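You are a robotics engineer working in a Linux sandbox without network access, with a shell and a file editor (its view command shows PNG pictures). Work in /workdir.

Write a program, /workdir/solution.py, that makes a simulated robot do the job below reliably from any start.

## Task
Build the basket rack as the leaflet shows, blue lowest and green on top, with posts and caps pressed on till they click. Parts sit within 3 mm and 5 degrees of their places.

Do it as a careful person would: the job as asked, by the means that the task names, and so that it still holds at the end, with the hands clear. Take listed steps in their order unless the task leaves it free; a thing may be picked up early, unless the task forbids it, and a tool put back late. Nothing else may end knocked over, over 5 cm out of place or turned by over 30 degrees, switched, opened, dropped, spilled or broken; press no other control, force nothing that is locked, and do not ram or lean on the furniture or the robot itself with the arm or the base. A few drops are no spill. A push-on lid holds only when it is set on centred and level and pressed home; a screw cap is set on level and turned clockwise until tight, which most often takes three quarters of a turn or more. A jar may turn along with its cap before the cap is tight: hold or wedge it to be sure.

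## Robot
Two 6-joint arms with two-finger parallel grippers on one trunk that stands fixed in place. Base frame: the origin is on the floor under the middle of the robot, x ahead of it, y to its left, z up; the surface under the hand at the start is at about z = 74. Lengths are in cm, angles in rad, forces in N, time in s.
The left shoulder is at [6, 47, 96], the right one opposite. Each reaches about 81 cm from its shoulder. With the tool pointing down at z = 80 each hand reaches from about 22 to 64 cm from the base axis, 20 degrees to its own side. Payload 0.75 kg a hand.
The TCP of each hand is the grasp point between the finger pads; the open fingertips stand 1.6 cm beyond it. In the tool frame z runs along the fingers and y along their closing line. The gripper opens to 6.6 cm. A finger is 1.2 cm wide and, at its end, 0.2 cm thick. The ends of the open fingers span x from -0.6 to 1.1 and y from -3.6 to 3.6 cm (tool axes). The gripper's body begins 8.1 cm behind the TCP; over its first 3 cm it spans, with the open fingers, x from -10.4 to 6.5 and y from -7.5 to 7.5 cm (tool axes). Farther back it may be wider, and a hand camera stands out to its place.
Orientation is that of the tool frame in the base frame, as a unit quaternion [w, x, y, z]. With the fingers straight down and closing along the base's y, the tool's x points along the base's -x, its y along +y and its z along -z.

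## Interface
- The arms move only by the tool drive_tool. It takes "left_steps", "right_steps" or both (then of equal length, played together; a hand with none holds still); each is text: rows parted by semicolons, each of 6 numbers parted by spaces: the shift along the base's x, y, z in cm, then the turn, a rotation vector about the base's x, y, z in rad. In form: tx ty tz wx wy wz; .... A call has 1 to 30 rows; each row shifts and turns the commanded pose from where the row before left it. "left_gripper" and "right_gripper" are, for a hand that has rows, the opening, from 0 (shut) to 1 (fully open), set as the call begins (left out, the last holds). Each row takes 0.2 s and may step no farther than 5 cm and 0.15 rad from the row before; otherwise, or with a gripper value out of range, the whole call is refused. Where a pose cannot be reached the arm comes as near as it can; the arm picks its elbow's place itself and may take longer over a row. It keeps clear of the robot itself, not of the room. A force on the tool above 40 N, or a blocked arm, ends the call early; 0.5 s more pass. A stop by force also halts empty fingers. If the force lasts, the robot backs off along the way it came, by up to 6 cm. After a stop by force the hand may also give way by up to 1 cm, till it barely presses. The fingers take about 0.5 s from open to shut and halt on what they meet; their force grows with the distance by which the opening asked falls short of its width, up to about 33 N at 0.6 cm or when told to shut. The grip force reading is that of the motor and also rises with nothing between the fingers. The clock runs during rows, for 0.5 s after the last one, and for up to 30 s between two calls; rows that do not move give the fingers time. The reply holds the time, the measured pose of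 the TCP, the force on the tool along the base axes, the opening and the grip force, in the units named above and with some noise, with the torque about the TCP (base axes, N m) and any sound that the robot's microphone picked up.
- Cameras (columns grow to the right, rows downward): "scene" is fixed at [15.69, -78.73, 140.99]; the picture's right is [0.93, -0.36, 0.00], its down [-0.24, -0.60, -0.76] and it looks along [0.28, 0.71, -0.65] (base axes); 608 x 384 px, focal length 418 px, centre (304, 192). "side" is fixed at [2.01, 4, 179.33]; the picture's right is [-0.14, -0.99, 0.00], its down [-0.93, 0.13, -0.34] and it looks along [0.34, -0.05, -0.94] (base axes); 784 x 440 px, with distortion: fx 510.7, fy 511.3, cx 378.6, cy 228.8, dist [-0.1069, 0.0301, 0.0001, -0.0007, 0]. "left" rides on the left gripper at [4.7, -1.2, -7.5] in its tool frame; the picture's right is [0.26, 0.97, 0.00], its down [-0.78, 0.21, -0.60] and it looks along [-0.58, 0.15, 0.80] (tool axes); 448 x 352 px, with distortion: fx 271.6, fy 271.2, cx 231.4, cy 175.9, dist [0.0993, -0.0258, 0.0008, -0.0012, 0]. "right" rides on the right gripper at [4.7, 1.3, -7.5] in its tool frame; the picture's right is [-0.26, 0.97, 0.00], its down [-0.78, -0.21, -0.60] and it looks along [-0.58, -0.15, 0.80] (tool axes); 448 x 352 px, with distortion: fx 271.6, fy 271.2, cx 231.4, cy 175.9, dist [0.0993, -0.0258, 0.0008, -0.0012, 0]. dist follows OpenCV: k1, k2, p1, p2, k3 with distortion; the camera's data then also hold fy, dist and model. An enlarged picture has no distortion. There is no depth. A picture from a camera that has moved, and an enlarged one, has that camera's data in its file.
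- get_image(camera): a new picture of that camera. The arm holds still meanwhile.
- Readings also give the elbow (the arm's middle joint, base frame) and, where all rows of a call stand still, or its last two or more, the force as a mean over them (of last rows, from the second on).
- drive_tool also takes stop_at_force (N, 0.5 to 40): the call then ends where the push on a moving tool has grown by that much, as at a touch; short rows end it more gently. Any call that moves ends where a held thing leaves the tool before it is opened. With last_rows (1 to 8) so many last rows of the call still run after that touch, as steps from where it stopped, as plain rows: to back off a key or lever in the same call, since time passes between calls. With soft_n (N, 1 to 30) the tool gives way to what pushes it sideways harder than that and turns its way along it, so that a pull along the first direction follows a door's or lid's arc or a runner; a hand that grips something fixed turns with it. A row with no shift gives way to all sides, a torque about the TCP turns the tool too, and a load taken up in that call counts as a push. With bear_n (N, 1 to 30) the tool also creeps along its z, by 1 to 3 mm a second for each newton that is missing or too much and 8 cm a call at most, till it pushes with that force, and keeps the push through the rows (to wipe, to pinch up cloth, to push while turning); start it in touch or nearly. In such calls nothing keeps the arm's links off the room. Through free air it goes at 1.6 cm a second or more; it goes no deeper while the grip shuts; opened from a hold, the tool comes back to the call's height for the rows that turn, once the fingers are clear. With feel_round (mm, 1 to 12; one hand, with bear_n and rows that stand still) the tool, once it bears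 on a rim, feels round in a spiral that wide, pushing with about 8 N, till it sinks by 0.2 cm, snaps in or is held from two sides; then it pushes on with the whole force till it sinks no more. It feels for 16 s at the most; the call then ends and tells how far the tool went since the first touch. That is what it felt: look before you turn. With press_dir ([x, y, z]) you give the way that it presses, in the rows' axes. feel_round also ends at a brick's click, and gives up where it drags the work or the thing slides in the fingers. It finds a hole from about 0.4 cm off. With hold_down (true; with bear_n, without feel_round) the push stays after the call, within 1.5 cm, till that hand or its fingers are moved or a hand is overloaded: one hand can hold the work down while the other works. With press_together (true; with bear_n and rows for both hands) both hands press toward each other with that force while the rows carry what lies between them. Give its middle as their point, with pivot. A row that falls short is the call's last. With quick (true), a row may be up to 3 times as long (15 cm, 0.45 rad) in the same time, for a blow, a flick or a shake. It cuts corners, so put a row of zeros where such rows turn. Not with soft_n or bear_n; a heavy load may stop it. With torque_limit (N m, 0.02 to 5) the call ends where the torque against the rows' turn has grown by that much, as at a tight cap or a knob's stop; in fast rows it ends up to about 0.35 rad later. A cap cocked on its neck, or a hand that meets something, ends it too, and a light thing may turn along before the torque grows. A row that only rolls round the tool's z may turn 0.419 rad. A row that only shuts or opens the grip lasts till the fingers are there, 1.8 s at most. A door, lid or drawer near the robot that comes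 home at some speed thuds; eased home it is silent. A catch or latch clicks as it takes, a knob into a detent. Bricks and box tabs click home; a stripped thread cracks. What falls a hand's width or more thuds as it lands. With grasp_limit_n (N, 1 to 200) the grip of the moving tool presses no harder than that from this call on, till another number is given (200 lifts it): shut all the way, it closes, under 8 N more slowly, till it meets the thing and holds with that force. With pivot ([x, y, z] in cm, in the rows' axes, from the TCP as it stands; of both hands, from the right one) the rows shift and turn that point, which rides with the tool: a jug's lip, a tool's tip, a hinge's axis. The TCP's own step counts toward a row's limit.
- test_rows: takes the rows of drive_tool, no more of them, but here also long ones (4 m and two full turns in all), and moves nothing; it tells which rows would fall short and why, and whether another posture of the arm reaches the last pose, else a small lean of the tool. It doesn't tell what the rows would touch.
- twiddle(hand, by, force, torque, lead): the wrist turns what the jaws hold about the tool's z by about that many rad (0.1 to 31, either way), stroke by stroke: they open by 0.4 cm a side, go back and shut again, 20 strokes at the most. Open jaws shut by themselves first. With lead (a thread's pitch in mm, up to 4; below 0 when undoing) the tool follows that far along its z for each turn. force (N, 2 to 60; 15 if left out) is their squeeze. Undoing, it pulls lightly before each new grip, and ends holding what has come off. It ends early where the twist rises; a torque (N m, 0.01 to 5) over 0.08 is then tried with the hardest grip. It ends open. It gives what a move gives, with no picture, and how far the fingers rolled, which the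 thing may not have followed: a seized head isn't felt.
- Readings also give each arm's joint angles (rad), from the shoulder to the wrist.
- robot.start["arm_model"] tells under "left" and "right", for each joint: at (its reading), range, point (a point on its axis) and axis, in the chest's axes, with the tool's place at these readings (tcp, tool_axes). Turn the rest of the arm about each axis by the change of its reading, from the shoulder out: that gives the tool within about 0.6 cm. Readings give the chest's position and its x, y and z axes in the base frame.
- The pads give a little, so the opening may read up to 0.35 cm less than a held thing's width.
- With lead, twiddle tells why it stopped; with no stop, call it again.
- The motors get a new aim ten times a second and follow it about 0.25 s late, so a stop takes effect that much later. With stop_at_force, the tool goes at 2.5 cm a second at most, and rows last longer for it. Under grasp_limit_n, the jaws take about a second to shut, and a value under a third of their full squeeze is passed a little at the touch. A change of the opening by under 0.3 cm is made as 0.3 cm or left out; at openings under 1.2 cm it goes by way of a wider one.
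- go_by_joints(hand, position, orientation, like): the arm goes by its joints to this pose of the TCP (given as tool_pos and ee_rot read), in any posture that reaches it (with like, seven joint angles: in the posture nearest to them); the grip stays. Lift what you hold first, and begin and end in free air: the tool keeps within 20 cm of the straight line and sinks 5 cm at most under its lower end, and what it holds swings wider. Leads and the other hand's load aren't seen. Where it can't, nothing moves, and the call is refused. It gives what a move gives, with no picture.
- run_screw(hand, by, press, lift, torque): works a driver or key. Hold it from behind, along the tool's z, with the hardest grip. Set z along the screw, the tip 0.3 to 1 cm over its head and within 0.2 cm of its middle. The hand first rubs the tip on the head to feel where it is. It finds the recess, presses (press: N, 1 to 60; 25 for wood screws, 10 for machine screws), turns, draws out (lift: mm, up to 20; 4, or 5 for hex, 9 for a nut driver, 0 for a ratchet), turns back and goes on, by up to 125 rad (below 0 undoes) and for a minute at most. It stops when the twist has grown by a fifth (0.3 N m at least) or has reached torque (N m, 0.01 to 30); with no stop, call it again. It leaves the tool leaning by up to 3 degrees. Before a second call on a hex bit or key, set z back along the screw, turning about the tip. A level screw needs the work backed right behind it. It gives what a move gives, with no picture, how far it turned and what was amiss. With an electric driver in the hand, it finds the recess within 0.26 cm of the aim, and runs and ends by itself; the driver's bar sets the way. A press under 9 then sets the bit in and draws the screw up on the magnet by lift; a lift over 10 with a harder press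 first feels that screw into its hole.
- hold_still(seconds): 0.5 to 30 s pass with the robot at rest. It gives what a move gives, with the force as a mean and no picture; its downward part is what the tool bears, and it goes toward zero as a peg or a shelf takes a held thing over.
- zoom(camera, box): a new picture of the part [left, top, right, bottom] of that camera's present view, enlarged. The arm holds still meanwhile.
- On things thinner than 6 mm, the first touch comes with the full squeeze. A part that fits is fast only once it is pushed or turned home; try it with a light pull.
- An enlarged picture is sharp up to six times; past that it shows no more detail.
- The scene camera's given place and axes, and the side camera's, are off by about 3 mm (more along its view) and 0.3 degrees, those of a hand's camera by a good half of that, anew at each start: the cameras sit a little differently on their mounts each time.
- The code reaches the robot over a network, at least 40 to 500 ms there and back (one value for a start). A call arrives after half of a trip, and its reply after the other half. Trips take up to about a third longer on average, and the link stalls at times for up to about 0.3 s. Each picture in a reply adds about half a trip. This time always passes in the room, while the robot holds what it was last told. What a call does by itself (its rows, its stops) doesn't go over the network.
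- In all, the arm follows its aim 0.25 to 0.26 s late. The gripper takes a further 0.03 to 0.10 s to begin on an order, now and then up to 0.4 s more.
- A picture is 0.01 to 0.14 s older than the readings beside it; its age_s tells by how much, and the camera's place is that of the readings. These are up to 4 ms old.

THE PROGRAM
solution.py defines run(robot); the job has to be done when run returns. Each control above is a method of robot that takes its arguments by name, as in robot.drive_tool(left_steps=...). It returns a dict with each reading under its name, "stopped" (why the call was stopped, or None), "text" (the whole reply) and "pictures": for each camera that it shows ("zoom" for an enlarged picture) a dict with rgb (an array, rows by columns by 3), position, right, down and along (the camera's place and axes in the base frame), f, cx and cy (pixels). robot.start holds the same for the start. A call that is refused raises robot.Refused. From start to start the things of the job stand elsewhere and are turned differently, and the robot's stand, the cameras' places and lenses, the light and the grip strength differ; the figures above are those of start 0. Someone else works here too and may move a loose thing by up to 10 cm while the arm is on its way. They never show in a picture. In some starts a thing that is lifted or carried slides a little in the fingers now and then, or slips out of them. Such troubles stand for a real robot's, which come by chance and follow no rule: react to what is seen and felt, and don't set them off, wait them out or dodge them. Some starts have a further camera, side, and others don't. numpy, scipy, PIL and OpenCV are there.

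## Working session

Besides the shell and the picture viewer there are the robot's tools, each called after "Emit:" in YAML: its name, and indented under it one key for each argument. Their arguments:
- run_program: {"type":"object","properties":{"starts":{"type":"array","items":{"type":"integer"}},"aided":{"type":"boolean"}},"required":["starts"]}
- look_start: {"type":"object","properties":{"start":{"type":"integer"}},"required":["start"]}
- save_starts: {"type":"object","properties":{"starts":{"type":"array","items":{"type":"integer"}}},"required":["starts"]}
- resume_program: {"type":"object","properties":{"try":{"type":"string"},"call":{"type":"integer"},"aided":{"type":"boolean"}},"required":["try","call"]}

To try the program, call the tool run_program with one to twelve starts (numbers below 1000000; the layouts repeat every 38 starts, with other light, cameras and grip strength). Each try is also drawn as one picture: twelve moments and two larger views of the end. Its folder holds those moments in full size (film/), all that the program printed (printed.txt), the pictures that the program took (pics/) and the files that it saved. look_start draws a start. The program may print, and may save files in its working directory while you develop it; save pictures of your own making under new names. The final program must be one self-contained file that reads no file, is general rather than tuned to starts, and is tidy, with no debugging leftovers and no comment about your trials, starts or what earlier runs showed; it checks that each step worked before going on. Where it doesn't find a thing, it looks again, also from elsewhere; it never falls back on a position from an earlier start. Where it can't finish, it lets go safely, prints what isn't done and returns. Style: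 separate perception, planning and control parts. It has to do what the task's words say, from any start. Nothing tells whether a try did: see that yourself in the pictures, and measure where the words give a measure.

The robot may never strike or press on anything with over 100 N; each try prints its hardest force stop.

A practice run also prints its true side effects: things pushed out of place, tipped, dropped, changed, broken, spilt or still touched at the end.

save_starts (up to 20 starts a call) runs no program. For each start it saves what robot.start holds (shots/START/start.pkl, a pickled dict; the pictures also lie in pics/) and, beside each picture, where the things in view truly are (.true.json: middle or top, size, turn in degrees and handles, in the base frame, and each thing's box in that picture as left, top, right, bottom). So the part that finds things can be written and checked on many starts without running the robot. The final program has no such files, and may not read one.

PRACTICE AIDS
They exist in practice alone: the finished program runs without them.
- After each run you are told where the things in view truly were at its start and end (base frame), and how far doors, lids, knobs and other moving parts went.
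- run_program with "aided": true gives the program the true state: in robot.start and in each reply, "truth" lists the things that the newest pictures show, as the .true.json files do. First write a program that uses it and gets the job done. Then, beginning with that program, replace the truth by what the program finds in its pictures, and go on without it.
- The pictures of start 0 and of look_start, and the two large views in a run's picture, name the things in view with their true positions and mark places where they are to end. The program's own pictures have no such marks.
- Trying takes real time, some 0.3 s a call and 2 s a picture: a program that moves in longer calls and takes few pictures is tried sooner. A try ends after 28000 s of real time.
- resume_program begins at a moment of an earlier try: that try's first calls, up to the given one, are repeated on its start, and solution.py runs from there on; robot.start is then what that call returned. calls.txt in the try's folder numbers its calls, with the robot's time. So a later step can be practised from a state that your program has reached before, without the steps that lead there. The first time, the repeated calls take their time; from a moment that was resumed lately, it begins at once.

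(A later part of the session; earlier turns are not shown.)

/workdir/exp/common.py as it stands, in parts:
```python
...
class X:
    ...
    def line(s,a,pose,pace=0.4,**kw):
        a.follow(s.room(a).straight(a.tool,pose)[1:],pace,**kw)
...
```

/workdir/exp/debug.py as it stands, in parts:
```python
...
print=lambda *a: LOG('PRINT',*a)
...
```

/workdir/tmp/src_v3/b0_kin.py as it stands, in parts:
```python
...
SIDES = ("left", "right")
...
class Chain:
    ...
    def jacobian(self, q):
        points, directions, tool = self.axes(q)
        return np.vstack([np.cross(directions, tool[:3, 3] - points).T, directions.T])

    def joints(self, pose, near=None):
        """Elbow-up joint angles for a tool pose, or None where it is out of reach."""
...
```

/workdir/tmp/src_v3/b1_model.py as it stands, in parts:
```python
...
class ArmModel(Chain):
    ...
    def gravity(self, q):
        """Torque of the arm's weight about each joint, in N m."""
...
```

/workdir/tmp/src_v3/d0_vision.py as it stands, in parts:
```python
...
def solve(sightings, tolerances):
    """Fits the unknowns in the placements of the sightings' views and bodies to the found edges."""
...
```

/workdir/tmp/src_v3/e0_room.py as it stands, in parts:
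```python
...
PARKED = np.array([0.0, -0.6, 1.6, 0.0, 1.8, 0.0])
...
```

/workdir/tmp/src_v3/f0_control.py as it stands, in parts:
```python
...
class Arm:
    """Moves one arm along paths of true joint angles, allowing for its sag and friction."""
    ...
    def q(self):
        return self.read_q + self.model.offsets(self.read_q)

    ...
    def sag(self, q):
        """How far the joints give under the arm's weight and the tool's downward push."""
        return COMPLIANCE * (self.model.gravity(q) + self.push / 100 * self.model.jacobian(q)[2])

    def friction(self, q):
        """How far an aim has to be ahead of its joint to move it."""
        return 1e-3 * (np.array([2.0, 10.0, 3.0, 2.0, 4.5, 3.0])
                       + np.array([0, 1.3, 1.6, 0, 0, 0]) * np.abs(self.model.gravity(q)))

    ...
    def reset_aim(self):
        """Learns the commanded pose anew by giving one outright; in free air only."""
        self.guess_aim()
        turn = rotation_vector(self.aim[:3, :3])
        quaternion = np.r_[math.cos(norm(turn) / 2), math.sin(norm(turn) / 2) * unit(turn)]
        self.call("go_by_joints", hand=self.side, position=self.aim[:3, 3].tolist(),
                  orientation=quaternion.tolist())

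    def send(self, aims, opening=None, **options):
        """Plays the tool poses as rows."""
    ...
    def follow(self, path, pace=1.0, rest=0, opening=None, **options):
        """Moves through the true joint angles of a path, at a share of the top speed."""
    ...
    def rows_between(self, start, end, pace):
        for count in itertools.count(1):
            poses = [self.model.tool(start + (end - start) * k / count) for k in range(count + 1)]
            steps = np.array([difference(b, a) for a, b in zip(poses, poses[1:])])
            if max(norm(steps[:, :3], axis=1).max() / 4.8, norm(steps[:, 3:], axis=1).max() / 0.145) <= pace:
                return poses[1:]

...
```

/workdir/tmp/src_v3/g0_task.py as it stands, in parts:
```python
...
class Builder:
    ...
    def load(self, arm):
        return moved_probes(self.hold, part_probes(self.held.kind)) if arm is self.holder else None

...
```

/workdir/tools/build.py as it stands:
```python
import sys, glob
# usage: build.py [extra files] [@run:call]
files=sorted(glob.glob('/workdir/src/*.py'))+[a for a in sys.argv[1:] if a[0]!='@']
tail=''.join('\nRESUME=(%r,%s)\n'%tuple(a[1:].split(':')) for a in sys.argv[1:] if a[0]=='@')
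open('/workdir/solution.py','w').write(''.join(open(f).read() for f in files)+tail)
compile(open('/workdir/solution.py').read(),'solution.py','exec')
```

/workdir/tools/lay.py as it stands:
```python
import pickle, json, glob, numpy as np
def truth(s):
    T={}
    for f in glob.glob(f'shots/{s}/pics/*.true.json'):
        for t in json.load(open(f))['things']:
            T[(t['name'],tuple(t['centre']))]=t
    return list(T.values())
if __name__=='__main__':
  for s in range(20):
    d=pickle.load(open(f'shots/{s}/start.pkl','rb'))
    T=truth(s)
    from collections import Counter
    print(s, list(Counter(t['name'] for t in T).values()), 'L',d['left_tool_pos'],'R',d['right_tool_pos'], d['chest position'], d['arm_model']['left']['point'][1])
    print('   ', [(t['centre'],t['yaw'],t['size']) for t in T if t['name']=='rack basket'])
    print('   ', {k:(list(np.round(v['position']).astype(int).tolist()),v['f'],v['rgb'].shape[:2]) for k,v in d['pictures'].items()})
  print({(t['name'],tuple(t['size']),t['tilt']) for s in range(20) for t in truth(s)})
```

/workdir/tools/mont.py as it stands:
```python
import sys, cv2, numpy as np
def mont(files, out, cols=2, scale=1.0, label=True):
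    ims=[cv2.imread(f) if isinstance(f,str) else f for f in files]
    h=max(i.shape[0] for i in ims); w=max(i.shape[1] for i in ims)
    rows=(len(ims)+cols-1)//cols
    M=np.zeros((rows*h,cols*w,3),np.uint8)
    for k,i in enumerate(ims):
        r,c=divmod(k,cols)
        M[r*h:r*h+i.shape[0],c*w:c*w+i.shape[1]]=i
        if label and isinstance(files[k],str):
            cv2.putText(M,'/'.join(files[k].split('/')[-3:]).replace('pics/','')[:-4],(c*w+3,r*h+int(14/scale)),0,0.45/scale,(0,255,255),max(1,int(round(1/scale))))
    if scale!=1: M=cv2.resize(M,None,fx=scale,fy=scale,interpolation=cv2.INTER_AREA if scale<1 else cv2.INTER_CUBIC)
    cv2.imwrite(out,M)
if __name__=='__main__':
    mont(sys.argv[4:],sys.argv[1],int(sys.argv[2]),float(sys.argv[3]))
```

```bash
cd /workdir && python tools/mont.py tmp/b.png 1 1.0 runs/015_start3/fit0107.jpg runs/015_start3/fit0129.jpg runs/015_start3/fit0198.jpg; sed -n '/^\[9[89] /,/^\[122 /p' runs/015_start3/trace.txt | cut -c1-150 | head -24; grep "^\[93 .*pick" runs/015_start3/trace.txt
```

```text
[98 169s c12]    check_on post(35.7,-41.3,75.0)
[100 173s c12]    nudge [ 0.5  0.1  0.4 -2.4 -2.9  5.3] F0 [ 2. -0.  3.]
[101 174s c12]    grip 1.95
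[102 176s c12] seat_held <0 0.2 p[43. -9. 83.] z[-0.2  0.9 -0.5] q[0.5 0.8 1.6 1.3 1.1 0.9] o3.9000000000000004> [-9.4 -6.4  4.5]
[107 183s c14]    fit_held [0.74 0.98] scene:0.05/40 right:0.29/127 side:0.17/30 slid [ 0.5  0.   1.   1.4 -2.6  2.6] rack [ 0.4 -1.2 -0.2  1.9]
[107 183s c14]    seated_tool err mm/mrad [-1.9  2.5 27.  -6.9 -1.2  5.5]
[109 188s c14]    nudge [ 1.7  2.   8.1 14.5 -6.4 -3.2] F0 [-3. -0. 11.]
[110 189s c14]    nudge [ 1.7  1.8  8.  17.7 -9.  -3.2] F0 [ 1.  0. 13.]
[111 190s c14]    nudge [ 1.9  1.8  8.  17.2 -2.7 -7.6] F0 [-1.  1. 12.]
[112 191s c14]    nudge [ 2.   1.7  8.  17.  -1.9 -8.3] F0 [-3.  0. 12.]
[115 191s c15]    fit_held [0.73 0.98] scene:0.00/48 right:0.25/124 side:0.16/31 slid [ 0.1  0.  -0.1 -0.1 -0.7 -0.1] rack [ 0.6 -0.5 -0.1 20.1]
[115 191s c15]    seated_tool err mm/mrad [-1.   0.7 23.9 16.1 -1.7 -7.9]
[116 195s c15]    nudge [ 3.   1.7  8.2 10.  -9.  -6.1] F0 [-7. -4. 11.]
[117 196s c15]    nudge [ 3.2  1.7  8.2 11.4 -9.7 -6.8] F0 [-0. -0. 10.]
[118 198s c15]    nudge [  3.3   1.5   8.1  16.8  -8.6 -10.7] F0 [ 3.  1. 12.]
[119 199s c15]    nudge [  3.3   1.5   8.1  18.2  -9.  -10.9] F0 [ 3. -0. 13.]
[122 199s c17]    fit_held [0.74 0.97] scene:0.00/48 right:0.25/126 side:0.13/31 slid [ 0.   0.  -0.1 -0.1  0.6 -0.3] rack [-1.4 -2.9 -0.1 59.4]
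[93 158s c12] pick T[1.0 right w2.1 sk0.0 <post(35.6,-41.1,75.0) 0.5 p[ 36. -42.  76.] z[-0.1  0.5 -0.9] q[-0.1  0.5  2.2  0.7  0.8 -2.5] o3.9000000000000004> -> <0 0.2 p[43. -9. 83.] z[-0.2  0.9 -0.5] q[0.5 0.8 1.6 1.3 1.1 0.9] o3.9000000000000004>]
```

View /workdir/tmp/b.png

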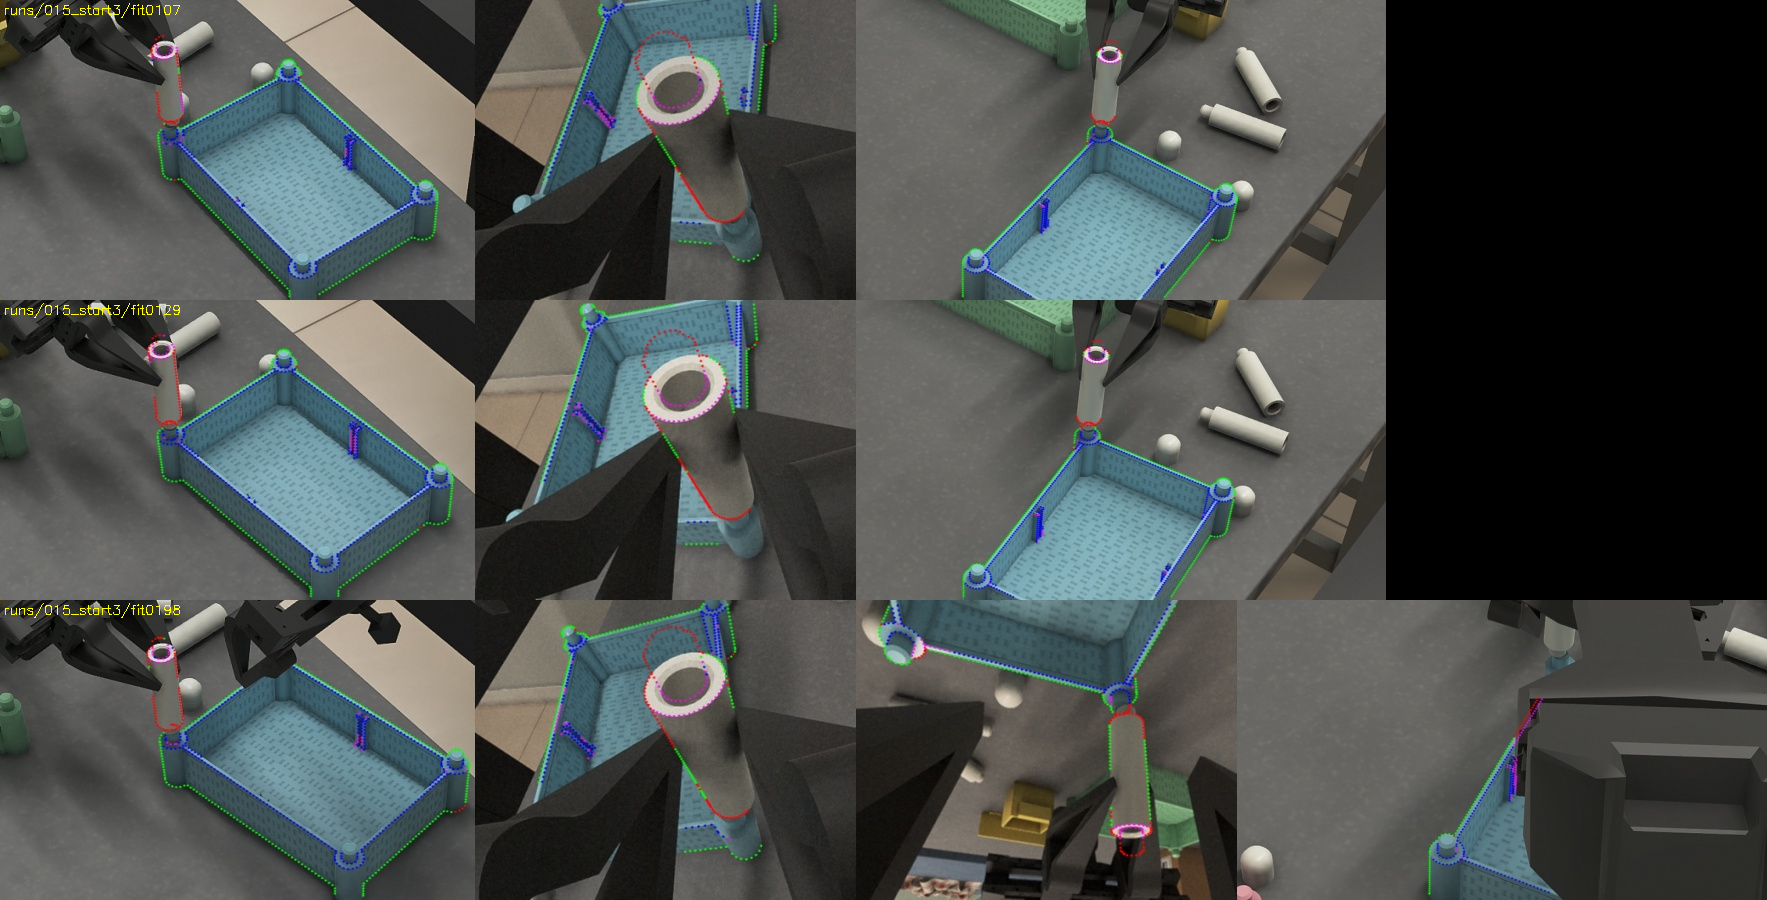

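```bash
cd /workdir && cat tools/resurvey.py; grep -v "grip" runs/015_start2/trace.txt | sed -n '/^\[6[0-9][0-9] .*seat_held/,/^\[844 /p' | cut -c1-150 | tail -n +1 | awk '/seat_held </{buf=""} {buf=buf"\n"$0} END{print buf}' | sed 's/^\[\([0-9]*\) [0-9]*s c[0-9]*\] */\1 /' | head -60
```

```text
# replays the survey of recorded runs.  usage: resurvey.py [-v] rundirs...
exec(open('/workdir/tools/lib.py').read())
import json
from lay import truth
V='-v' in sys.argv
def pic(d,name):
    p=json.load(open(f'{d}/pics/{name}.json')); p['rgb']=cv2.imread(f'{d}/pics/{name}.png')[...,::-1].copy(); return p
def f(x): return '%s(%.0f,%.0f)'%(x.kind if x.kind!='basket' else x.colour,*x.middle[:2])
def setup(d):
    n=int(d.split('start')[1]); st=dict(pickle.load(open(f'{d}/state.pkl','rb'))['start']) if os.path.exists(f'{d}/state.pkl') else pickle.load(open(f'/workdir/shots/{n}/start.pkl','rb'))
    names=sorted((os.path.basename(x)[:-5] for x in glob.glob(f'{d}/pics/*zoom.json')),key=lambda x:int(x.split('_')[0]))
    class R:
        start=st
        def zoom(s,**k): return {'pictures':{'zoom':pic(d,names.pop(0))}}
    arms={h:Arm(R(),h) for h in SIDES}
    for a in arms.values(): a.read_q=PARKED.copy()
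    return n,arms,Eyes(R(),arms)
def replay(d):
    n,arms,eyes=setup(d); S=Survey(); T=true_bodies(truth(n%38))
    def add(v,t=False):
        old=set(S.bodies); S.add(v,t)
        if V: print('   ',v.name,len(S.postponed),[f(b) for b in S.bodies if b not in old])
    for c in eyes.fixed: add(eyes.look(c),True)
    for h,a in arms.items():
        for q in SURVEY_POSTURES: a.read_q=q*a.model.signs; add(eyes.look(h))
        a.read_q=PARKED.copy()
    pre=S.bodies; t0=time.time(); S.review(); t0=time.time()-t0
    near=lambda b,L: min([norm(b.middle-o.middle) for o in L if o.kind==b.kind]+[99])
    print(d[5:],'%.1fs'%t0,len(S.bodies),'turned',[f(b) for b in S.bodies for t in T if b.kind==t.kind and norm(b.middle-t.middle)<1 and b.kind in('post','cup') and (b.pose[:3,:3]*t.pose[:3,:3]).sum(0)[2 if b.kind=='post' else 0]<.98],'postponed',len(S.postponed),'dropped',[f(b) for b in pre if near(b,S.bodies)>1],'not found',[f(b) for b in T if near(b,S.bodies)>1],missing_from(S.bodies),'maxerr %.2f'%max(near(b,S.bodies) for b in T if near(b,S.bodies)<1))
    return S,T
if __name__=='__main__':
    for d in sys.argv[1:]:
        if d!='-v': replay(d)

645 seat_held <0 0.0 p[ 26.  -8. 104.] z[ 0.  0. -1.] q[1.1 0.3 1.3 0.  1.6 0.3] o3.9000000000000004> [ 9.4 -6.4 27.5]
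650 fit_held [0.91 0.99] right:0.86/37 side:1.00/17 slid [  0.8   0.8   0.1   4.1 -12.    0.2] rack [-0.6 -0.9 -0.2  0.4]
650 seated_tool err mm/mrad [ 1.9 -0.3 29.8 11.  -8.4  3. ]
652 nudge [ 2.2  0.8  1.7  1.5 -1.7  3.4] F0 [5. 9. 3.]
653 nudge [ 1.5  1.1  1.4  1.5 -1.9  2.1] F0 [4. 6. 1.]
654 nudge [ 1.4  1.   1.7  2.1 -2.2  2.2] F0 [3. 5. 0.]
655 nudge [ 1.1  1.4  1.9  3.  -3.   3.3] F0 [3. 6. 1.]
658 fit_held [0.96 0.99] right:0.94/36 side:1.00/12 slid [ 0.1  0.  -0.1  2.4 -3.9  0. ] rack [-0.1 -0.  -0.3  0. ]
658 seated_tool err mm/mrad [ 1.1  1.9 18.6  4.6 -6.4  3.2]
659 nudge [ 2.7  0.4  2.7 10.  -0.  -4.4] F0 [4. 9. 3.]
660 nudge [ 2.1  0.3  2.8  6.6 -5.1 -1. ] F0 [4. 8. 2.]
661 nudge [ 0.7  1.3  2.9  8.9 -5.9  2.7] F0 [5. 9. 4.]
662 nudge [ 0.5  1.2  3.   8.7 -5.7  3. ] F0 [5. 8. 3.]
665 fit_held [0.96 0.98] right:0.94/36 side:1.00/12 slid [ 0.  -0.  -0.1  0.4 -0.7 -0. ] rack [ 0.   0.2  0.1 -0.1]
665 seated_tool err mm/mrad [ 0.4  1.9 19.2  9.5 -6.4  3.5]
666 nudge [ 2.8 -1.1  3.4  7.5 -6.4 -2.6] F0 [-1. -1. -4.]
667 nudge [ 1.7  0.9 -1.3  0.2  2.   0.1] F0 [-3. -6. -2.]
668 nudge [ 0.6  1.  -0.1  0.3  4.3  0.6] F0 [-1. -3. -5.]
669 nudge [0.8 1.2 1.2 5.1 1.8 0.5] F0 [3. 6. 0.]
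672 fit_held [0.96 0.99] right:0.94/36 side:1.00/12 slid [-0.1  0.   0.1  2.4 -2.6  0. ] rack [-0.  -0.1  0.   0.1]
672 seated_tool err mm/mrad [ 0.6  2.2 17.6  6.  -0.7  0.6]
673 nudge [ 0.7  1.3  1.8  6.9 -2.5  0.5] F0 [3. 7. 1.]
674 nudge [ 0.8  1.4  2.1  7.9 -3.1  0.5] F0 [4. 7. 2.]
675 nudge [ 0.7  1.4  2.9 10.2 -4.1  0.6] F0 [3. 5. 1.]
676 nudge [ 0.5  1.4  2.8 10.3 -3.1  0.8] F0 [ 2.  4. -1.]
677 nudge [ 0.6  1.6  5.9 11.5 -3.7  0.6] F0 [4. 8. 3.]
678 nudge [ 0.7  1.8  5.6 13.2 -4.6  0.6] F0 [4. 9. 4.]
678 lower 1.33
682 fit_held [0.96 0.99] right:0.94/35 side:1.00/15 slid [ 0.   0.   0.  -0.1 -0.3  0. ] rack [ 0.1 -0.2 -0.1 -0. ]
682 seated_tool err mm/mrad [ 1.   5.1 36.2 17.7 -1.7  2. ]
684 nudge [ 1.5  2.3  2.7  7.1 -6.8  0.8] F0 [ 6. 11.  4.]
685 nudge [ 1.2  1.9  2.8  8.  -7.1  4. ] F0 [ 6. 11.  4.]
686 nudge [ 1.1  1.8  2.7  8.2 -7.2  4. ] F0 [4. 8. 2.]
687 nudge [ 2.   1.1  2.8 11.9  1.2  0.1] F0 [3. 8. 2.]
690 fit_held [0.98 0.99] right:0.97/34 side:1.00/12 slid [ 0.  -0.  -0.2 -0.8  2.5 -0. ] rack [-0.1  0.1  0.1  0.2]
690 seated_tool err mm/mrad [ 2.1  1.5 19.3 10.8  4.2 -0.1]
691 nudge [ 2.4  0.4  3.7 10.5 -1.6 -1.4] F0 [4. 7. 2.]
692 nudge [ 1.9  0.4  3.7  9.9 -1.7 -0.3] F0 [5. 9. 4.]
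693 nudge [ 1.7  0.3  3.7  9.4 -2.2  0.3] F0 [5. 8. 3.]
694 nudge [ 1.6  0.3  3.7 10.  -2.5  0.4] F0 [5. 8. 3.]
697 fit_held [0.96 0.99] right:0.94/34 side:1.00/12 slid [ 0.1  0.  -0.1  0.4 -1.1  0. ] rack [-0.   0.2 -0.1 -0. ]
697 seated_tool err mm/mrad [ 1.7  1.  20.  11.5 -2.4  0.2]
698 nudge [ 1.5  0.   4.2 11.6 -4.   0.5] F0 [4. 7. 2.]
699 nudge [ 2.1  0.9 -0.4  2.2 -1.1  2.8] F0 [-2. -5. -1.]
700 nudge [ 2.1  1.  -0.4  2.4 -1.2  2.9] F0 [-2. -4. -1.]
701 nudge [ 2.   1.1 -0.7  1.4 -1.4  3.5] F0 [-2. -4. -1.]
704 fit_held [0.98 0.99] right:0.97/34 side:1.00/12 slid [-0.1 -0.   0.2  1.3 -0.2  0. ] rack [-0.1 -0.1 -0.2  0.1]
704 seated_tool err mm/mrad [ 2.   2.  15.5  0.9 -1.   4. ]
705 nudge [ 1.8  1.2 -0.2 -1.1 -3.2  2.9] F0 [3. 5. 0.]
706 nudge [ 0.5  1.7  2.7 10.6 -1.8  1.3] F0 [4. 8. 2.]
707 nudge [ 0.4  1.7  2.7 11.  -1.9  1.5] F0 [ 5. 10.  4.]
708 nudge [-0.5 -1.   3.  -2.1  1.6  1.8] F0 [ 1.  2. -2.]
709 nudge [ 0.8  1.6  5.9 12.1 -5.6  1.7] F0 [4. 8. 3.]
710 nudge [ 1.   1.9  5.5 13.6 -6.5  1.5] F0 [4. 9. 4.]
710 lower 1.34
712 watch True left [ 19.85   1.96 108.69]
716 fit_held [0.90 0.98] right:0.92/37 left:0.80/20 side:1.00/15 slid [-0.   0.   0.  -3.2  5.9 -0. ] rack [ 0.4 -0.2  0.2 -0.3]
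716 seated_tool err mm/mrad [ 2.8  5.7 38.1 12.8 -1.2  3.6]
718 nudge [ 1.9  2.1  3.2  4.4 -3.1  1.3] F0 [ 6. 11.  4.]
```

```bash
cd /workdir && cat > exp/fric.py <<'EOF'


import pickle
def run(robot):
    rng=np.random.default_rng(1); log=[]
    arms={h:Arm(robot,h) for h in SIDES}
    for a in arms.values():
        a.reset_aim(); a.follow([np.r_[a.q[0],PARKED[1:5],a.q[5]],PARKED],rest=1)
    for h,a in arms.items():
        for P in ([1.1,.3,1.3,0,1.6,.3],[.5,.55,1.6,1.3,1.1,.9]):
            P=np.array(P)*a.model.signs
            a.follow([P],rest=1); aim=a.model.joints(a.aim,a.read_q); c=P-a.sag(P)
            R=[(aim,a.read_q,a.sag(a.read_q),a.force,np.array(a.reply[h+'_wrist_torque']))]
            s=rng.choice([-1,1],6)
            for k in range(22):
                s=np.where(np.abs(aim-c)>np.array([12,30,20,12,14,12])*1e-3,-np.sign(aim-c),s)
                new=aim+s*rng.uniform(.3,1,6)*np.array([6,14,10,6,7,6])*1e-3
                rows=a.rows_between(aim,new,.25); a.send(rows+rows[-1:]*2); aim=new
                R.append((aim,a.read_q,a.sag(a.read_q),a.force,np.array(a.reply[h+'_wrist_torque'])))
            log.append((h,P,a.friction(P),a.model.gravity(P),a.model.jacobian(P),R))
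        a.follow([PARKED])
    pickle.dump(log,open('fric.pkl','wb'))
EOF
python tools/build.py exp/fric.py
```

```text
(no output)
```

Emit:
run_program:
  starts: [2,5,11,4]
  aided: true

```text
start 2: the program ran to its end; ended at 170 s after 98 calls; force stops 0; side effects: none; picture: runs/016_start2/film.png
truly, at the start (base frame, cm): rack basket middle [56.8, -14.3, 76.8], turned -3.0 degrees; rack basket middle [52.8, 9.2, 76.8], turned -10.0 degrees; rack basket middle [66.5, -47.2, 76.8], turned 173.0 degrees; basket divider middle [31.1, -12.5, 76.0], turned -65.0 degrees; hook-on cup middle [31.6, 19.5, 76.5], turned -172.0 degrees; hook-on cup middle [32.5, -50.7, 76.5], turned -89.0 degrees; rack post middle [41.7, -13.2, 75.0], turned 103.0 degrees; rack post middle [37.4, 6.2, 75.0], turned 87.0 degrees; rack post middle [29.9, 31.6, 75.0], turned -37.0 degrees; rack post middle [39.7, 28.4, 75.0], turned -85.0 degrees; rack post middle [62.8, -30.9, 75.0], turned 142.0 degrees; rack post middle [44.5, -46.3, 75.0], turned 3.0 degrees; rack post middle [34.0, -41.6, 75.0], turned 128.0 degrees; rack post middle [36.2, -59.4, 75.0], turned -56.0 degrees; corner cap middle [30.7, -25.1, 75.2], turned -10.0 degrees; corner cap middle [36.4, -23.2, 75.2], turned -115.0 degrees
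truly, at the end (base frame, cm): rack basket middle [56.8, -14.3, 76.8], turned -3.0 degrees; rack basket middle [52.8, 9.2, 76.8], turned -10.0 degrees; rack basket middle [66.5, -47.2, 76.8], turned 173.0 degrees; basket divider middle [31.1, -12.5, 76.0], turned -65.0 degrees; hook-on cup middle [31.6, 19.5, 76.5], turned -172.0 degrees; hook-on cup middle [32.5, -50.7, 76.5], turned -89.0 degrees; rack post middle [41.7, -13.2, 75.0], turned 103.0 degrees; rack post middle [37.4, 6.2, 75.0], turned 87.0 degrees; rack post middle [29.9, 31.6, 75.0], turned -37.0 degrees; rack post middle [39.7, 28.4, 75.0], turned -85.0 degrees; rack post middle [62.8, -30.9, 75.0], turned 142.0 degrees; rack post middle [44.5, -46.3, 75.0], turned 3.0 degrees; rack post middle [34.0, -41.6, 75.0], turned 128.0 degrees; rack post middle [36.2, -59.4, 75.0], turned -56.0 degrees; corner cap middle [30.7, -25.1, 75.2], turned -10.0 degrees; corner cap middle [36.4, -23.2, 75.2], turned -115.0 degrees

start 5: the program ran to its end; ended at 169 s after 98 calls; force stops 0; side effects: none; picture: runs/016_start5/film.png
truly, at the start (base frame, cm): rack basket middle [49.1, 1.0, 76.8], turned -176.0 degrees; rack basket middle [53.4, 34.3, 76.8], turned -89.0 degrees; rack basket middle [58.7, -40.0, 76.8], turned 110.0 degrees; basket divider middle [32.5, 7.0, 76.0], turned -71.0 degrees; hook-on cup middle [33.7, 22.0, 76.5], turned 84.0 degrees; hook-on cup middle [30.0, -11.3, 76.5], turned 29.0 degrees; rack post middle [67.2, 21.6, 75.0], turned 94.0 degrees; rack post middle [35.4, 33.2, 75.0], turned -91.0 degrees; rack post middle [28.3, 37.7, 75.0], turned 11.0 degrees; rack post middle [45.5, 15.2, 75.0], turned -13.0 degrees; rack post middle [33.2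, -40.0, 75.0], turned -35.0 degrees; rack post middle [43.2, -25.4, 75.0], turned 66.0 degrees; rack post middle [59.9, -22.7, 75.0], turned 9.0 degrees; rack post middle [33.0, -21.6, 75.0], turned 26.0 degrees; corner cap middle [28.2, 45.0, 75.2], turned -140.0 degrees; corner cap middle [46.9, -13.1, 75.2], turned 22.0 degrees
truly, at the end (base frame, cm): rack basket middle [49.1, 1.0, 76.8], turned -176.0 degrees; rack basket middle [53.4, 34.3, 76.8], turned -89.0 degrees; rack basket middle [58.7, -40.0, 76.8], turned 110.0 degrees; basket divider middle [32.5, 7.0, 76.0], turned -71.0 degrees; hook-on cup middle [33.7, 22.0, 76.5], turned 84.0 degrees; hook-on cup middle [30.0, -11.3, 76.5], turned 29.0 degrees; rack post middle [67.2, 21.6, 75.0], turned 94.0 degrees; rack post middle [35.4, 33.2, 75.0], turned -91.0 degrees; rack post middle [28.3, 37.7, 75.0], turned 11.0 degrees; rack post middle [45.5, 15.2, 75.0], turned -13.0 degrees; rack post middle [33.2, -40.0, 75.0], turned -35.0 degrees; rack post middle [43.2, -25.4, 75.0], turned 66.0 degrees; rack post middle [59.9, -22.7, 75.0], turned 9.0 degrees; rack post middle [33.0, -21.6, 75.0], turned 26.0 degrees; corner cap middle [28.2, 45.0, 75.2], turned -140.0 degrees; corner cap middle [46.9, -13.1, 75.2], turned 22.0 degrees

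start 11: the program ran to its end; ended at 158 s after 98 calls; force stops 0; side effects: none; picture: runs/016_start11/film.png
truly, at the start (base frame, cm): rack basket middle [59.1, -2.3, 76.8], turned -172.0 degrees; rack basket middle [57.1, 25.5, 76.8], turned 180.0 degrees; rack basket middle [64.3, -29.3, 76.8], turned 20.0 degrees; basket divider middle [36.2, 10.5, 76.0], turned -172.0 degrees; hook-on cup middle [34.3, 40.0, 76.5], turned -80.0 degrees; hook-on cup middle [30.2, -2.6, 76.5], turned 119.0 degrees; rack post middle [38.4, 30.0, 75.0], turned 81.0 degrees; rack post middle [53.5, 12.5, 75.0], turned 126.0 degrees; rack post middle [31.6, 21.0, 75.0], turned -96.0 degrees; rack post middle [47.2, 37.4, 75.0], turned -17.0 degrees; rack post middle [28.5, -30.4, 75.0], turned -99.0 degrees; rack post middle [39.9, 2.3, 75.0], turned -57.0 degrees; rack post middle [55.3, -45.2, 75.0], turned 171.0 degrees; rack post middle [38.1, -25.9, 75.0], turned 79.0 degrees; corner cap middle [41.3, 22.3, 75.2], turned 9.0 degrees; corner cap middle [41.2, -5.4, 75.2], turned -17.0 degrees
truly, at the end (base frame, cm): rack basket middle [59.1, -2.3, 76.8], turned -172.0 degrees; rack basket middle [57.1, 25.5, 76.8], turned 180.0 degrees; rack basket middle [64.3, -29.3, 76.8], turned 20.0 degrees; basket divider middle [36.2, 10.5, 76.0], turned -172.0 degrees; hook-on cup middle [34.3, 40.0, 76.5], turned -80.0 degrees; hook-on cup middle [30.2, -2.6, 76.5], turned 119.0 degrees; rack post middle [38.4, 30.0, 75.0], turned 81.0 degrees; rack post middle [53.5, 12.5, 75.0], turned 126.0 degrees; rack post middle [31.6, 21.0, 75.0], turned -96.0 degrees; rack post middle [47.2, 37.4, 75.0], turned -17.0 degrees; rack post middle [28.5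, -30.4, 75.0], turned -99.0 degrees; rack post middle [39.9, 2.3, 75.0], turned -57.0 degrees; rack post middle [55.3, -45.2, 75.0], turned 171.0 degrees; rack post middle [38.1, -25.9, 75.0], turned 79.0 degrees; corner cap middle [41.3, 22.3, 75.2], turned 9.0 degrees; corner cap middle [41.2, -5.4, 75.2], turned -17.0 degrees

start 4: the program ran to its end; ended at 132 s after 98 calls; force stops 0; side effects: none; picture: runs/016_start4/film.png
truly, at the start (base frame, cm): rack basket middle [52.0, -7.0, 76.8], turned -90.0 degrees; rack basket middle [55.0, 23.1, 76.8], turned -90.0 degrees; rack basket middle [59.6, -36.5, 76.8], turned 167.0 degrees; basket divider middle [33.6, 12.3, 76.0], turned 142.0 degrees; hook-on cup middle [30.2, 22.9, 76.5], turned -140.0 degrees; hook-on cup middle [41.9, -32.7, 76.5], turned 64.0 degrees; rack post middle [43.9, 9.7, 75.0], turned -82.0 degrees; rack post middle [30.7, 3.1, 75.0], turned -159.0 degrees; rack post middle [41.6, 24.4, 75.0], turned 79.0 degrees; rack post middle [31.5, 42.3, 75.0], turned 123.0 degrees; rack post middle [36.3, -6.7, 75.0], turned 148.0 degrees; rack post middle [41.2, -22.4, 75.0], turned -123.0 degrees; rack post middle [41.0, -44.8, 75.0], turned -64.0 degrees; rack post middle [31.1, -24.3, 75.0], turned -113.0 degrees; corner cap middle [64.5, 9.0, 75.2], turned -78.0 degrees; corner cap middle [40.7, 0.3, 75.2], turned 68.0 degrees
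truly, at the end (base frame, cm): rack basket middle [52.0, -7.0, 76.8], turned -90.0 degrees; rack basket middle [55.0, 23.1, 76.8], turned -90.0 degrees; rack basket middle [59.6, -36.5, 76.8], turned 167.0 degrees; basket divider middle [33.6, 12.3, 76.0], turned 142.0 degrees; hook-on cup middle [30.2, 22.9, 76.5], turned -140.0 degrees; hook-on cup middle [41.9, -32.7, 76.5], turned 64.0 degrees; rack post middle [43.9, 9.7, 75.0], turned -82.0 degrees; rack post middle [30.7, 3.1, 75.0], turned -159.0 degrees; rack post middle [41.6, 24.4, 75.0], turned 79.0 degrees; rack post middle [31.5, 42.3, 75.0], turned 123.0 degrees; rack post middle [36.3, -6.7, 75.0], turned 148.0 degrees; rack post middle [41.2, -22.4, 75.0], turned -123.0 degrees; rack post middle [41.0, -44.8, 75.0], turned -64.0 degrees; rack post middle [31.1, -24.3, 75.0], turned -113.0 degrees; corner cap middle [64.5, 9.0, 75.2], turned -78.0 degrees; corner cap middle [40.7, 0.3, 75.2], turned 68.0 degrees
```

```bash
cd /workdir && cat > tmp/fr.py <<'EOF'
import pickle,numpy as np,cv2,sys
sys.path.insert(0,'tools'); from mont import mont
np.set_printoptions(precision=1,suppress=True,linewidth=170)
ims=[]
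for n in (2,5,11,4):
    for h,P,f,g,J,R in pickle.load(open(f'runs/016_start{n}/fric.pkl','rb')):
        A,Q,S=(np.array([r[k] for r in R])*1e3 for k in range(3)); L=A+S-Q; D=np.diff(Q,axis=0)
        up=np.array([np.median(L[1:,j][D[:,j]>2]) for j in range(6)]); dn=np.array([np.median(L[1:,j][D[:,j]<-2]) for j in range(6)])
        print(n,h[0],'model',f*1e3,'half',(up-dn)/2,'mid',(up+dn)/2)
        if h=='right' and n in(2,5):
          for j in range(6):
            im=np.full((200,260,3),255,np.uint8); p=np.column_stack([130+3*(A[:,j]-A[:,j].mean()),100-3*(Q[:,j]-Q[:,j].mean())]).astype(np.int32)
            cv2.polylines(im,[p],False,(0,0,200)); [cv2.circle(im,tuple(map(int,x)),2,0,-1) for x in p]; cv2.line(im,(30,200),(230,0),(200,200,200)); ims.append(im)
mont(ims,'tmp/b.png',6)
EOF
python tmp/fr.py 2>/dev/null
```

```text
2 l model [ 2.  18.1  8.6  2.   4.5  3. ] half [ 2.3 18.1  4.   0.9  1.6  2. ] mid [-1.7 -0.1  7.3  0.2 -1.6 -1.9]
2 l model [ 2.  19.1  7.9  2.   4.5  3. ] half [ 2.2 18.   7.5  0.7  2.2 -2.5] mid [-1.8  1.3  1.7 -0.  -0.7 -3.7]
2 r model [ 2.  18.1  8.6  2.   4.5  3. ] half [ 2.8 18.9  7.   1.8  3.3  1.8] mid [ 0.2  1.3  4.6  0.9 -1.1  0.3]
2 r model [ 2.  19.1  7.9  2.   4.5  3. ] half [ 2.9 20.4  7.1  3.1  1.7  0.7] mid [0.7 2.1 2.8 0.6 1.9 1.8]
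5 l model [ 2.  18.1  8.6  2.   4.5  3. ] half [ 1.1 18.7  6.4 -0.3  1.3  1.9] mid [-0.7  0.2  3.7 -0.8  0.4 -0.2]
5 l model [ 2.  19.1  7.9  2.   4.5  3. ] half [ 2.3 18.5  5.8  0.9  2.4 -0.1] mid [-0.6  0.4  6.5 -3.1 -3.6 -1.9]
5 r model [ 2.  18.1  8.6  2.   4.5  3. ] half [ 3.8 17.9  7.9  1.9  2.2  1.2] mid [-0.5 -0.8  8.1  0.2 -4.1 -0.8]
5 r model [ 2.  19.1  7.9  2.   4.5  3. ] half [ 3.8 22.3  7.5 -0.2  2.5 -0.1] mid [ 1.2 -0.1  3.6  3.6 -1.2 -1.9]
11 l model [ 2.  18.1  8.6  2.   4.5  3. ] half [ 2.2 18.2  2.7  2.6  1.2  2.2] mid [ 0.1  3.2  2.4 -0.3  0.5 -0.1]
11 l model [ 2.  19.1  7.9  2.   4.5  3. ] half [ 1.2 17.7  5.2 -0.7  4.4 -0.7] mid [-1.1 -0.1  7.7  0.7 -0.3 -0. ]
11 r model [ 2.  18.1  8.6  2.   4.5  3. ] half [ 1.  16.6  3.6  2.7  2.1  2.2] mid [ 1.5  0.2  9.  -0.4 -2.   1. ]
11 r model [ 2.  19.1  7.9  2.   4.5  3. ] half [ 3.4 18.1  3.2  1.   3.2  0.3] mid [-0.3  0.2  4.   0.6  1.6  2.3]
4 l model [ 2.  18.1  8.6  2.   4.5  3. ] half [ 1.2 15.3  7.8  1.   2.1  2.6] mid [-0.6  2.3  2.6 -0.5 -0.7 -3.5]
4 l model [ 2.  19.1  7.9  2.   4.5  3. ] half [ 2.3 20.8  3.9  1.   2.1 -1.7] mid [-0.   2.   5.1 -2.1  0.5 -0.4]
4 r model [ 2.  18.1  8.6  2.   4.5  3. ] half [ 2.8 16.9  4.3  1.8  2.7  2.1] mid [ 0.4  1.5  6.5  0.7 -1.8  1.4]
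4 r model [ 2.  19.1  7.9  2.   4.5  3. ] half [ 3.1 17.8  3.6  1.9  1.9 -2.1] mid [-1.4 -0.2  4.2  0.3  1.8  1.2]
```

View /workdir/tmp/b.png

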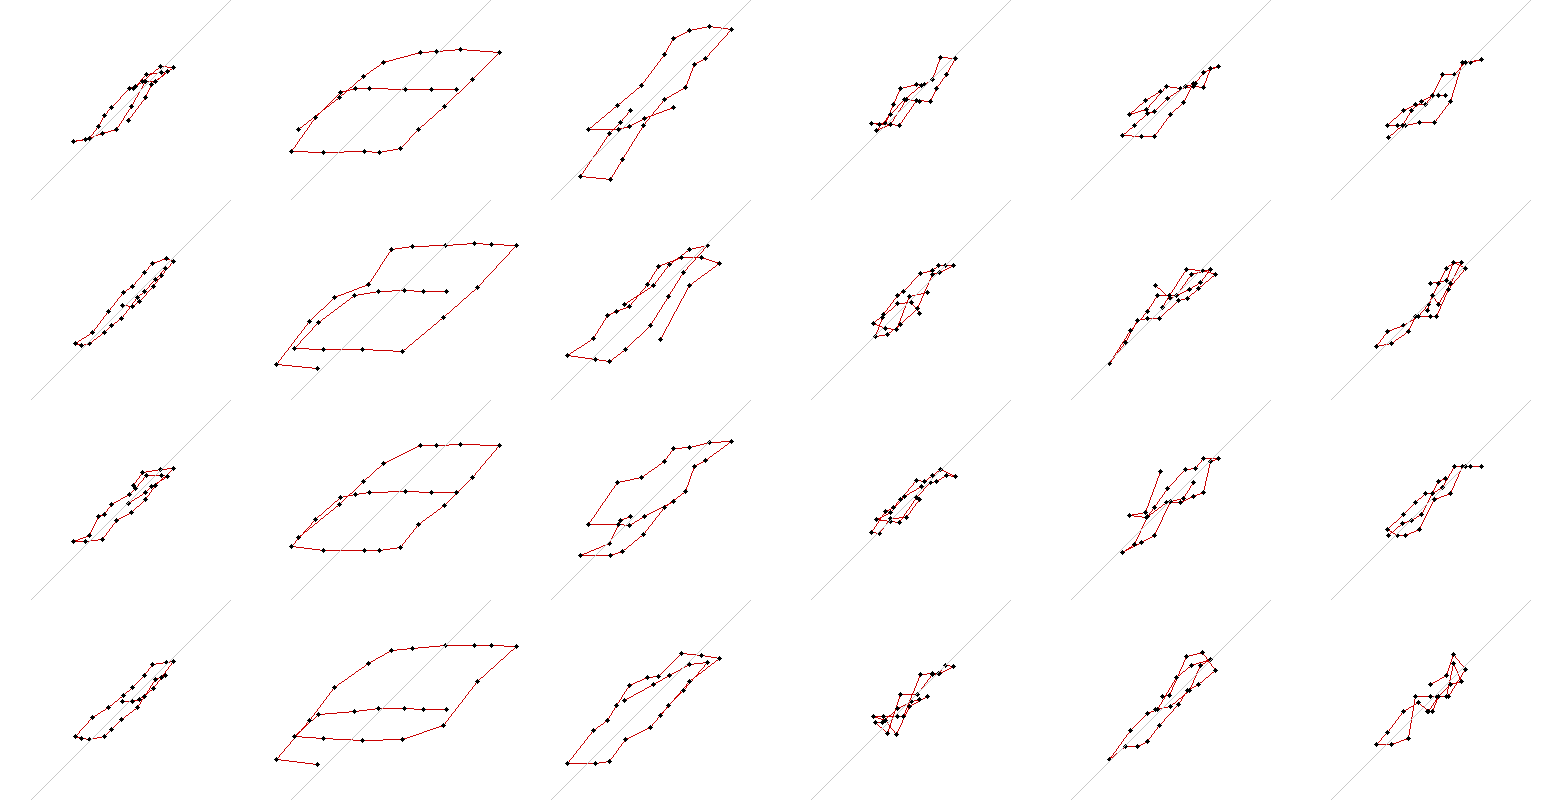

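```bash
cd /workdir && cat > tmp/fr2.py <<'EOF'
import pickle,numpy as np
np.set_printoptions(precision=2,suppress=True,linewidth=190)
for post in (0,1):
  rows=[]
  for n in (2,5,11,4):
    for i,(h,P,f,g,J,R) in enumerate(pickle.load(open(f'runs/016_start{n}/fric.pkl','rb'))):
        if i%2!=post: continue
        sg=np.array([-1,1,1,-1,1,-1]) if h=='left' else np.ones(6)
        A,Q,S=(np.array([r[k] for r in R])*1e3*sg for k in range(3)); L=A+S-Q; D=np.diff(Q,axis=0); dA=np.diff(A,axis=0)
        T=-np.array([np.r_[r[3]/100,r[4]]@J for r in R])*sg
        rows.append((L[1:],D,dA,T[1:],L[:-1]))
  L,D,dA,T,Lp=(np.vstack([r[k] for r in rows]) for k in range(5))
  print('posture',post,'gravity',g)
  for j in range(6):
    m=np.abs(D[:,j])>2; o=[k for k in range(6) if k!=j]
    out=[]
    for name,X in (('plain',np.zeros((len(L),0))),('lead',L[:,o]),('dA',dA),('D',D)):
        X=np.column_stack([np.ones(len(L)),np.sign(D[:,j]),X])[m]; c=np.linalg.lstsq(X,L[m,j],rcond=None)[0]; out.append((np.std(L[m,j]-X@c),name,c))
    b=min(out,key=lambda x:x[0])
    X=np.column_stack([np.ones(len(L)),L]); c=np.linalg.lstsq(X,T[:,j],rcond=None)[0]
    print(j,'plain %.1f'%out[0][0],out[0][2],'best %.1f %s'%b[:2],b[2],'| tau up/dn %.2f %.2f sd %.2f'%(T[D[:,j]>2,j].mean(),T[D[:,j]<-2,j].mean(),T[D[:,j]>2,j].std()),'tau~L',c[1:]*10)
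h,P,f,g,J,R=pickle.load(open('runs/016_start2/fric.pkl','rb'))[2]
A,Q,S=(np.array([r[k] for r in R])*1e3 for k in range(3))
np.set_printoptions(precision=1)
print(np.column_stack([A-A[0],Q-Q[0]])[:14])
EOF
python tmp/fr2.py
```

```text
posture 0 gravity [ 0.    7.03  3.05 -0.43 -0.22  0.02]
0 plain 1.7 [0.6  2.09] best 1.2 lead [ 0.73  1.99 -0.04 -0.04 -0.34  0.03  0.19] | tau up/dn 0.14 -0.15 sd 0.08 tau~L [ 0.41  0.03 -0.01  0.1  -0.06 -0.09]
1 plain 2.4 [ 0.74 17.85] best 1.9 lead [ 1.53 18.61  0.1  -0.1  -0.03  0.34 -0.03] | tau up/dn 0.39 -0.50 sd 0.81 tau~L [-0.11  0.42  1.02  0.04  1.06  0.01]
2 plain 4.5 [5.81 5.28] best 2.8 lead [ 4.75  7.69  0.05 -0.2  -0.04 -1.    0.05] | tau up/dn 1.84 -1.65 sd 0.94 tau~L [-0.27 -0.08  1.87  0.14  2.48  0.05]
3 plain 1.9 [0.1  1.49] best 1.6 D [-0.01  3.61  0.15 -0.05  0.05 -0.33  0.04  0.05] | tau up/dn -0.01 0.02 sd 0.06 tau~L [ 0.2   0.    0.    0.11 -0.01 -0.03]
4 plain 3.2 [-1.35  2.01] best 2.7 D [-1.08  3.77 -0.1  -0.1   0.13 -0.05 -0.39  0.03] | tau up/dn 0.94 -0.64 sd 0.83 tau~L [-0.19 -0.34  0.96  0.06  1.49  0.01]
5 plain 3.2 [1.11 2.11] best 2.4 D [ 1.46  5.99 -0.02  0.1   0.08 -0.04  0.01 -0.7 ] | tau up/dn 0.02 -0.01 sd 0.02 tau~L [-0.01  0.   -0.    0.   -0.01  0.01]
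posture 1 gravity [ 0.    7.03  3.05 -0.43 -0.22  0.02]
0 plain 1.6 [0.53 2.56] best 1.4 lead [ 0.29  2.87 -0.01  0.01 -0.05 -0.19  0.1 ] | tau up/dn 0.48 -0.36 sd 0.71 tau~L [ 0.47 -0.24  0.73 -0.47  0.47  0.28]
1 plain 2.6 [ 0.58 19.33] best 2.1 lead [ 2.08 20.51  0.07 -0.13 -0.28  0.29 -0.24] | tau up/dn 0.98 -1.97 sd 0.36 tau~L [ 0.05  0.67  0.54  0.   -0.01  0.25]
2 plain 3.7 [3.92 5.16] best 3.0 lead [ 3.59  7.08  0.01 -0.04  0.41 -0.18 -0.25] | tau up/dn 1.14 -1.40 sd 0.27 tau~L [ 0.31  0.11  1.35 -0.61  0.57  0.57]
3 plain 2.9 [1.27 0.82] best 2.1 lead [ 1.88  0.84  0.15  0.03 -0.01 -0.05 -0.53] | tau up/dn 0.28 -0.18 sd 0.45 tau~L [-0.09 -0.09 -0.54  0.31 -0.18 -0.2 ]
4 plain 3.2 [-0.13  2.48] best 2.8 D [-0.5   4.57  0.16 -0.06  0.13 -0.07 -0.43  0.  ] | tau up/dn 0.75 -0.18 sd 0.79 tau~L [ 0.36 -0.31  0.66 -0.37  0.64  0.3 ]
5 plain 3.6 [ 1.44 -0.79] best 2.5 lead [ 2.32 -0.71  0.21  0.01 -0.05 -0.77  0.04] | tau up/dn 0.00 0.01 sd 0.03 tau~L [ 0.   -0.   -0.    0.04  0.01  0.01]
[[  0.    0.    0.    0.    0.    0.    0.    0.    0.    0.    0.    0. ]
 [  5.5  -8.3  -3.6  -5.7  -5.1  -2.3   7.6   0.2  -3.9  -4.7  -2.8   0. ]
 [  7.7 -17.1  -7.2 -10.1 -10.3  -4.2  11.8   0.3  -7.5  -9.6  -7.6   0. ]
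 [ 12.9 -29.  -16.6 -14.8  -4.8  -6.7  16.1   0.5 -21.9 -14.9  -6.   -3. ]
 [ 11.  -33.8  -6.9 -10.2   2.  -10.   16.    0.5 -22.9 -13.    1.8  -3. ]
 [  6.1 -38.7  -2.7  -7.3   6.8 -14.1  15.3  -0.8 -16.3 -13.4   1.1  -5. ]
 [  2.2 -47.    4.3  -1.4  11.1 -19.4  11.1  -9.3  -5.   -5.    1.6 -10. ]
 [  0.1 -55.   11.2   3.   14.4 -16.   10.6 -20.5   3.8  -5.2   1.6 -10. ]
 [ -5.6 -44.4  18.3   5.1  16.8 -13.3   4.1 -20.9   7.8  -0.9   7.8 -10. ]
 [ -8.  -30.6  21.4   8.4  19.2  -8.8   1.5 -20.5  15.6   3.8   8.4  -9. ]
 [-10.  -25.7  24.9  11.3  14.2  -3.6  -2.2 -20.8  17.6   8.9   6.6  -9. ]
 [-12.9 -18.8  33.7   6.4  11.5   1.6  -6.1 -19.6  27.2   9.4   2.6  -2. ]
 [-18.2 -12.8  26.3   3.8   8.2   5.5  -7.2 -13.3  28.2   1.9   1.8  11. ]
 [-14.2  -3.9  19.5   1.1   2.3   8.4  -6.4  -5.6  26.7   0.3  -2.2  11. ]]
```

```bash
cd /workdir && cat > tmp/fr3.py <<'EOF'
import pickle,numpy as np
from scipy.optimize import minimize
np.set_printoptions(precision=2,suppress=True,linewidth=190)
E=[]
for n in (2,5,11,4):
    for i,(h,P,f,g,J,R) in enumerate(pickle.load(open(f'runs/016_start{n}/fric.pkl','rb'))):
        A,Q,S=(np.array([r[k] for r in R])*1e3 for k in range(3)); L=(A+S-Q)[1:]; D=np.diff(Q,axis=0)
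        t,j=np.nonzero(np.abs(D)>2); E.append((t,j,L[t,j],np.sign(D[t,j]),np.linalg.inv(J)))
def nll(p,ret=False):
    s=np.exp(p); tot=0; H=np.zeros((12,12)); b=np.zeros(12); yy=0
    for t,j,y,sg,Ji in E:
        same=t[:,None]==t; mn=np.minimum(t[:,None],t)+1; sj=j[:,None]==j
        Kr=Ji[j,3:]@Ji[j,3:].T; Kp=Ji[j,:3]@Ji[j,:3].T*1e4
        C=Kr*(s[0]**2*same+s[1]**2*mn+s[2]**2)+Kp*(s[3]**2*same+s[4]**2*mn+s[5]**2)+np.diag(s[6:12][j]**2)+sj*s[12]**2+sj*np.outer(sg,sg)*s[13]**2
        X=np.zeros((len(y),12)); X[np.arange(len(y)),j]=1; X[np.arange(len(y)),6+j]=sg
        Ci=np.linalg.inv(C); H+=X.T@Ci@X; b+=X.T@Ci@y; yy+=y@Ci@y; tot+=np.linalg.slogdet(C)[1]
    c=np.linalg.solve(H,b)
    return c if ret else .5*(tot+yy-b@c)
r=minimize(nll,np.log([1,.5,1,.2,.1,.2]+[1]*8),method='L-BFGS-B'); s=np.exp(r.x)
print('rot mrad white/walk/const',s[:3],'pos mm',s[3:6],'joint',s[6:12],'const',s[12:]); print(nll(r.x,True))
EOF
python tmp/fr3.py; head -c 600 runs/016_start2/calls.txt; sed -n 8,9p runs/016_start2/calls.txt | cut -c1-400
```

```text
rot mrad white/walk/const [1.73 0.25 0.39] pos mm [0.32 0.18 0.4 ] joint [0.61 1.11 1.28 0.8  1.5  1.68] const [0.23 0.82]
[-0.28  0.08  5.47  0.03 -0.45 -0.38  2.4  18.68  5.99  1.3   2.39  0.86]
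1 1.0 s go_by_joints
2 4.7 s drive_tool
3 5.9 s go_by_joints
4 8.7 s drive_tool
5 12.4 s drive_tool
6 13.9 s drive_tool
7 15.5 s drive_tool
8 17.0 s drive_tool
9 18.6 s drive_tool
10 20.1 s drive_tool
11 21.6 s drive_tool
12 23.2 s drive_tool
13 24.7 s drive_tool
14 26.3 s drive_tool
15 27.8 s drive_tool
16 29.4 s drive_tool
17 30.9 s drive_tool
18 32.4 s drive_tool
19 34.0 s drive_tool
20 35.5 s drive_tool
21 37.1 s drive_tool
22 38.6 s drive_tool
23 40.1 s drive_tool
24 41.8 s drive_tool
25 43.3 s drive_tool
26 44.9 s drive_tool
27 46.4 s drive_tool
28 51.0 s drive_tool
29 52.5 s drive_tool
8 17.0 s drive_tool
9 18.6 s drive_tool
```

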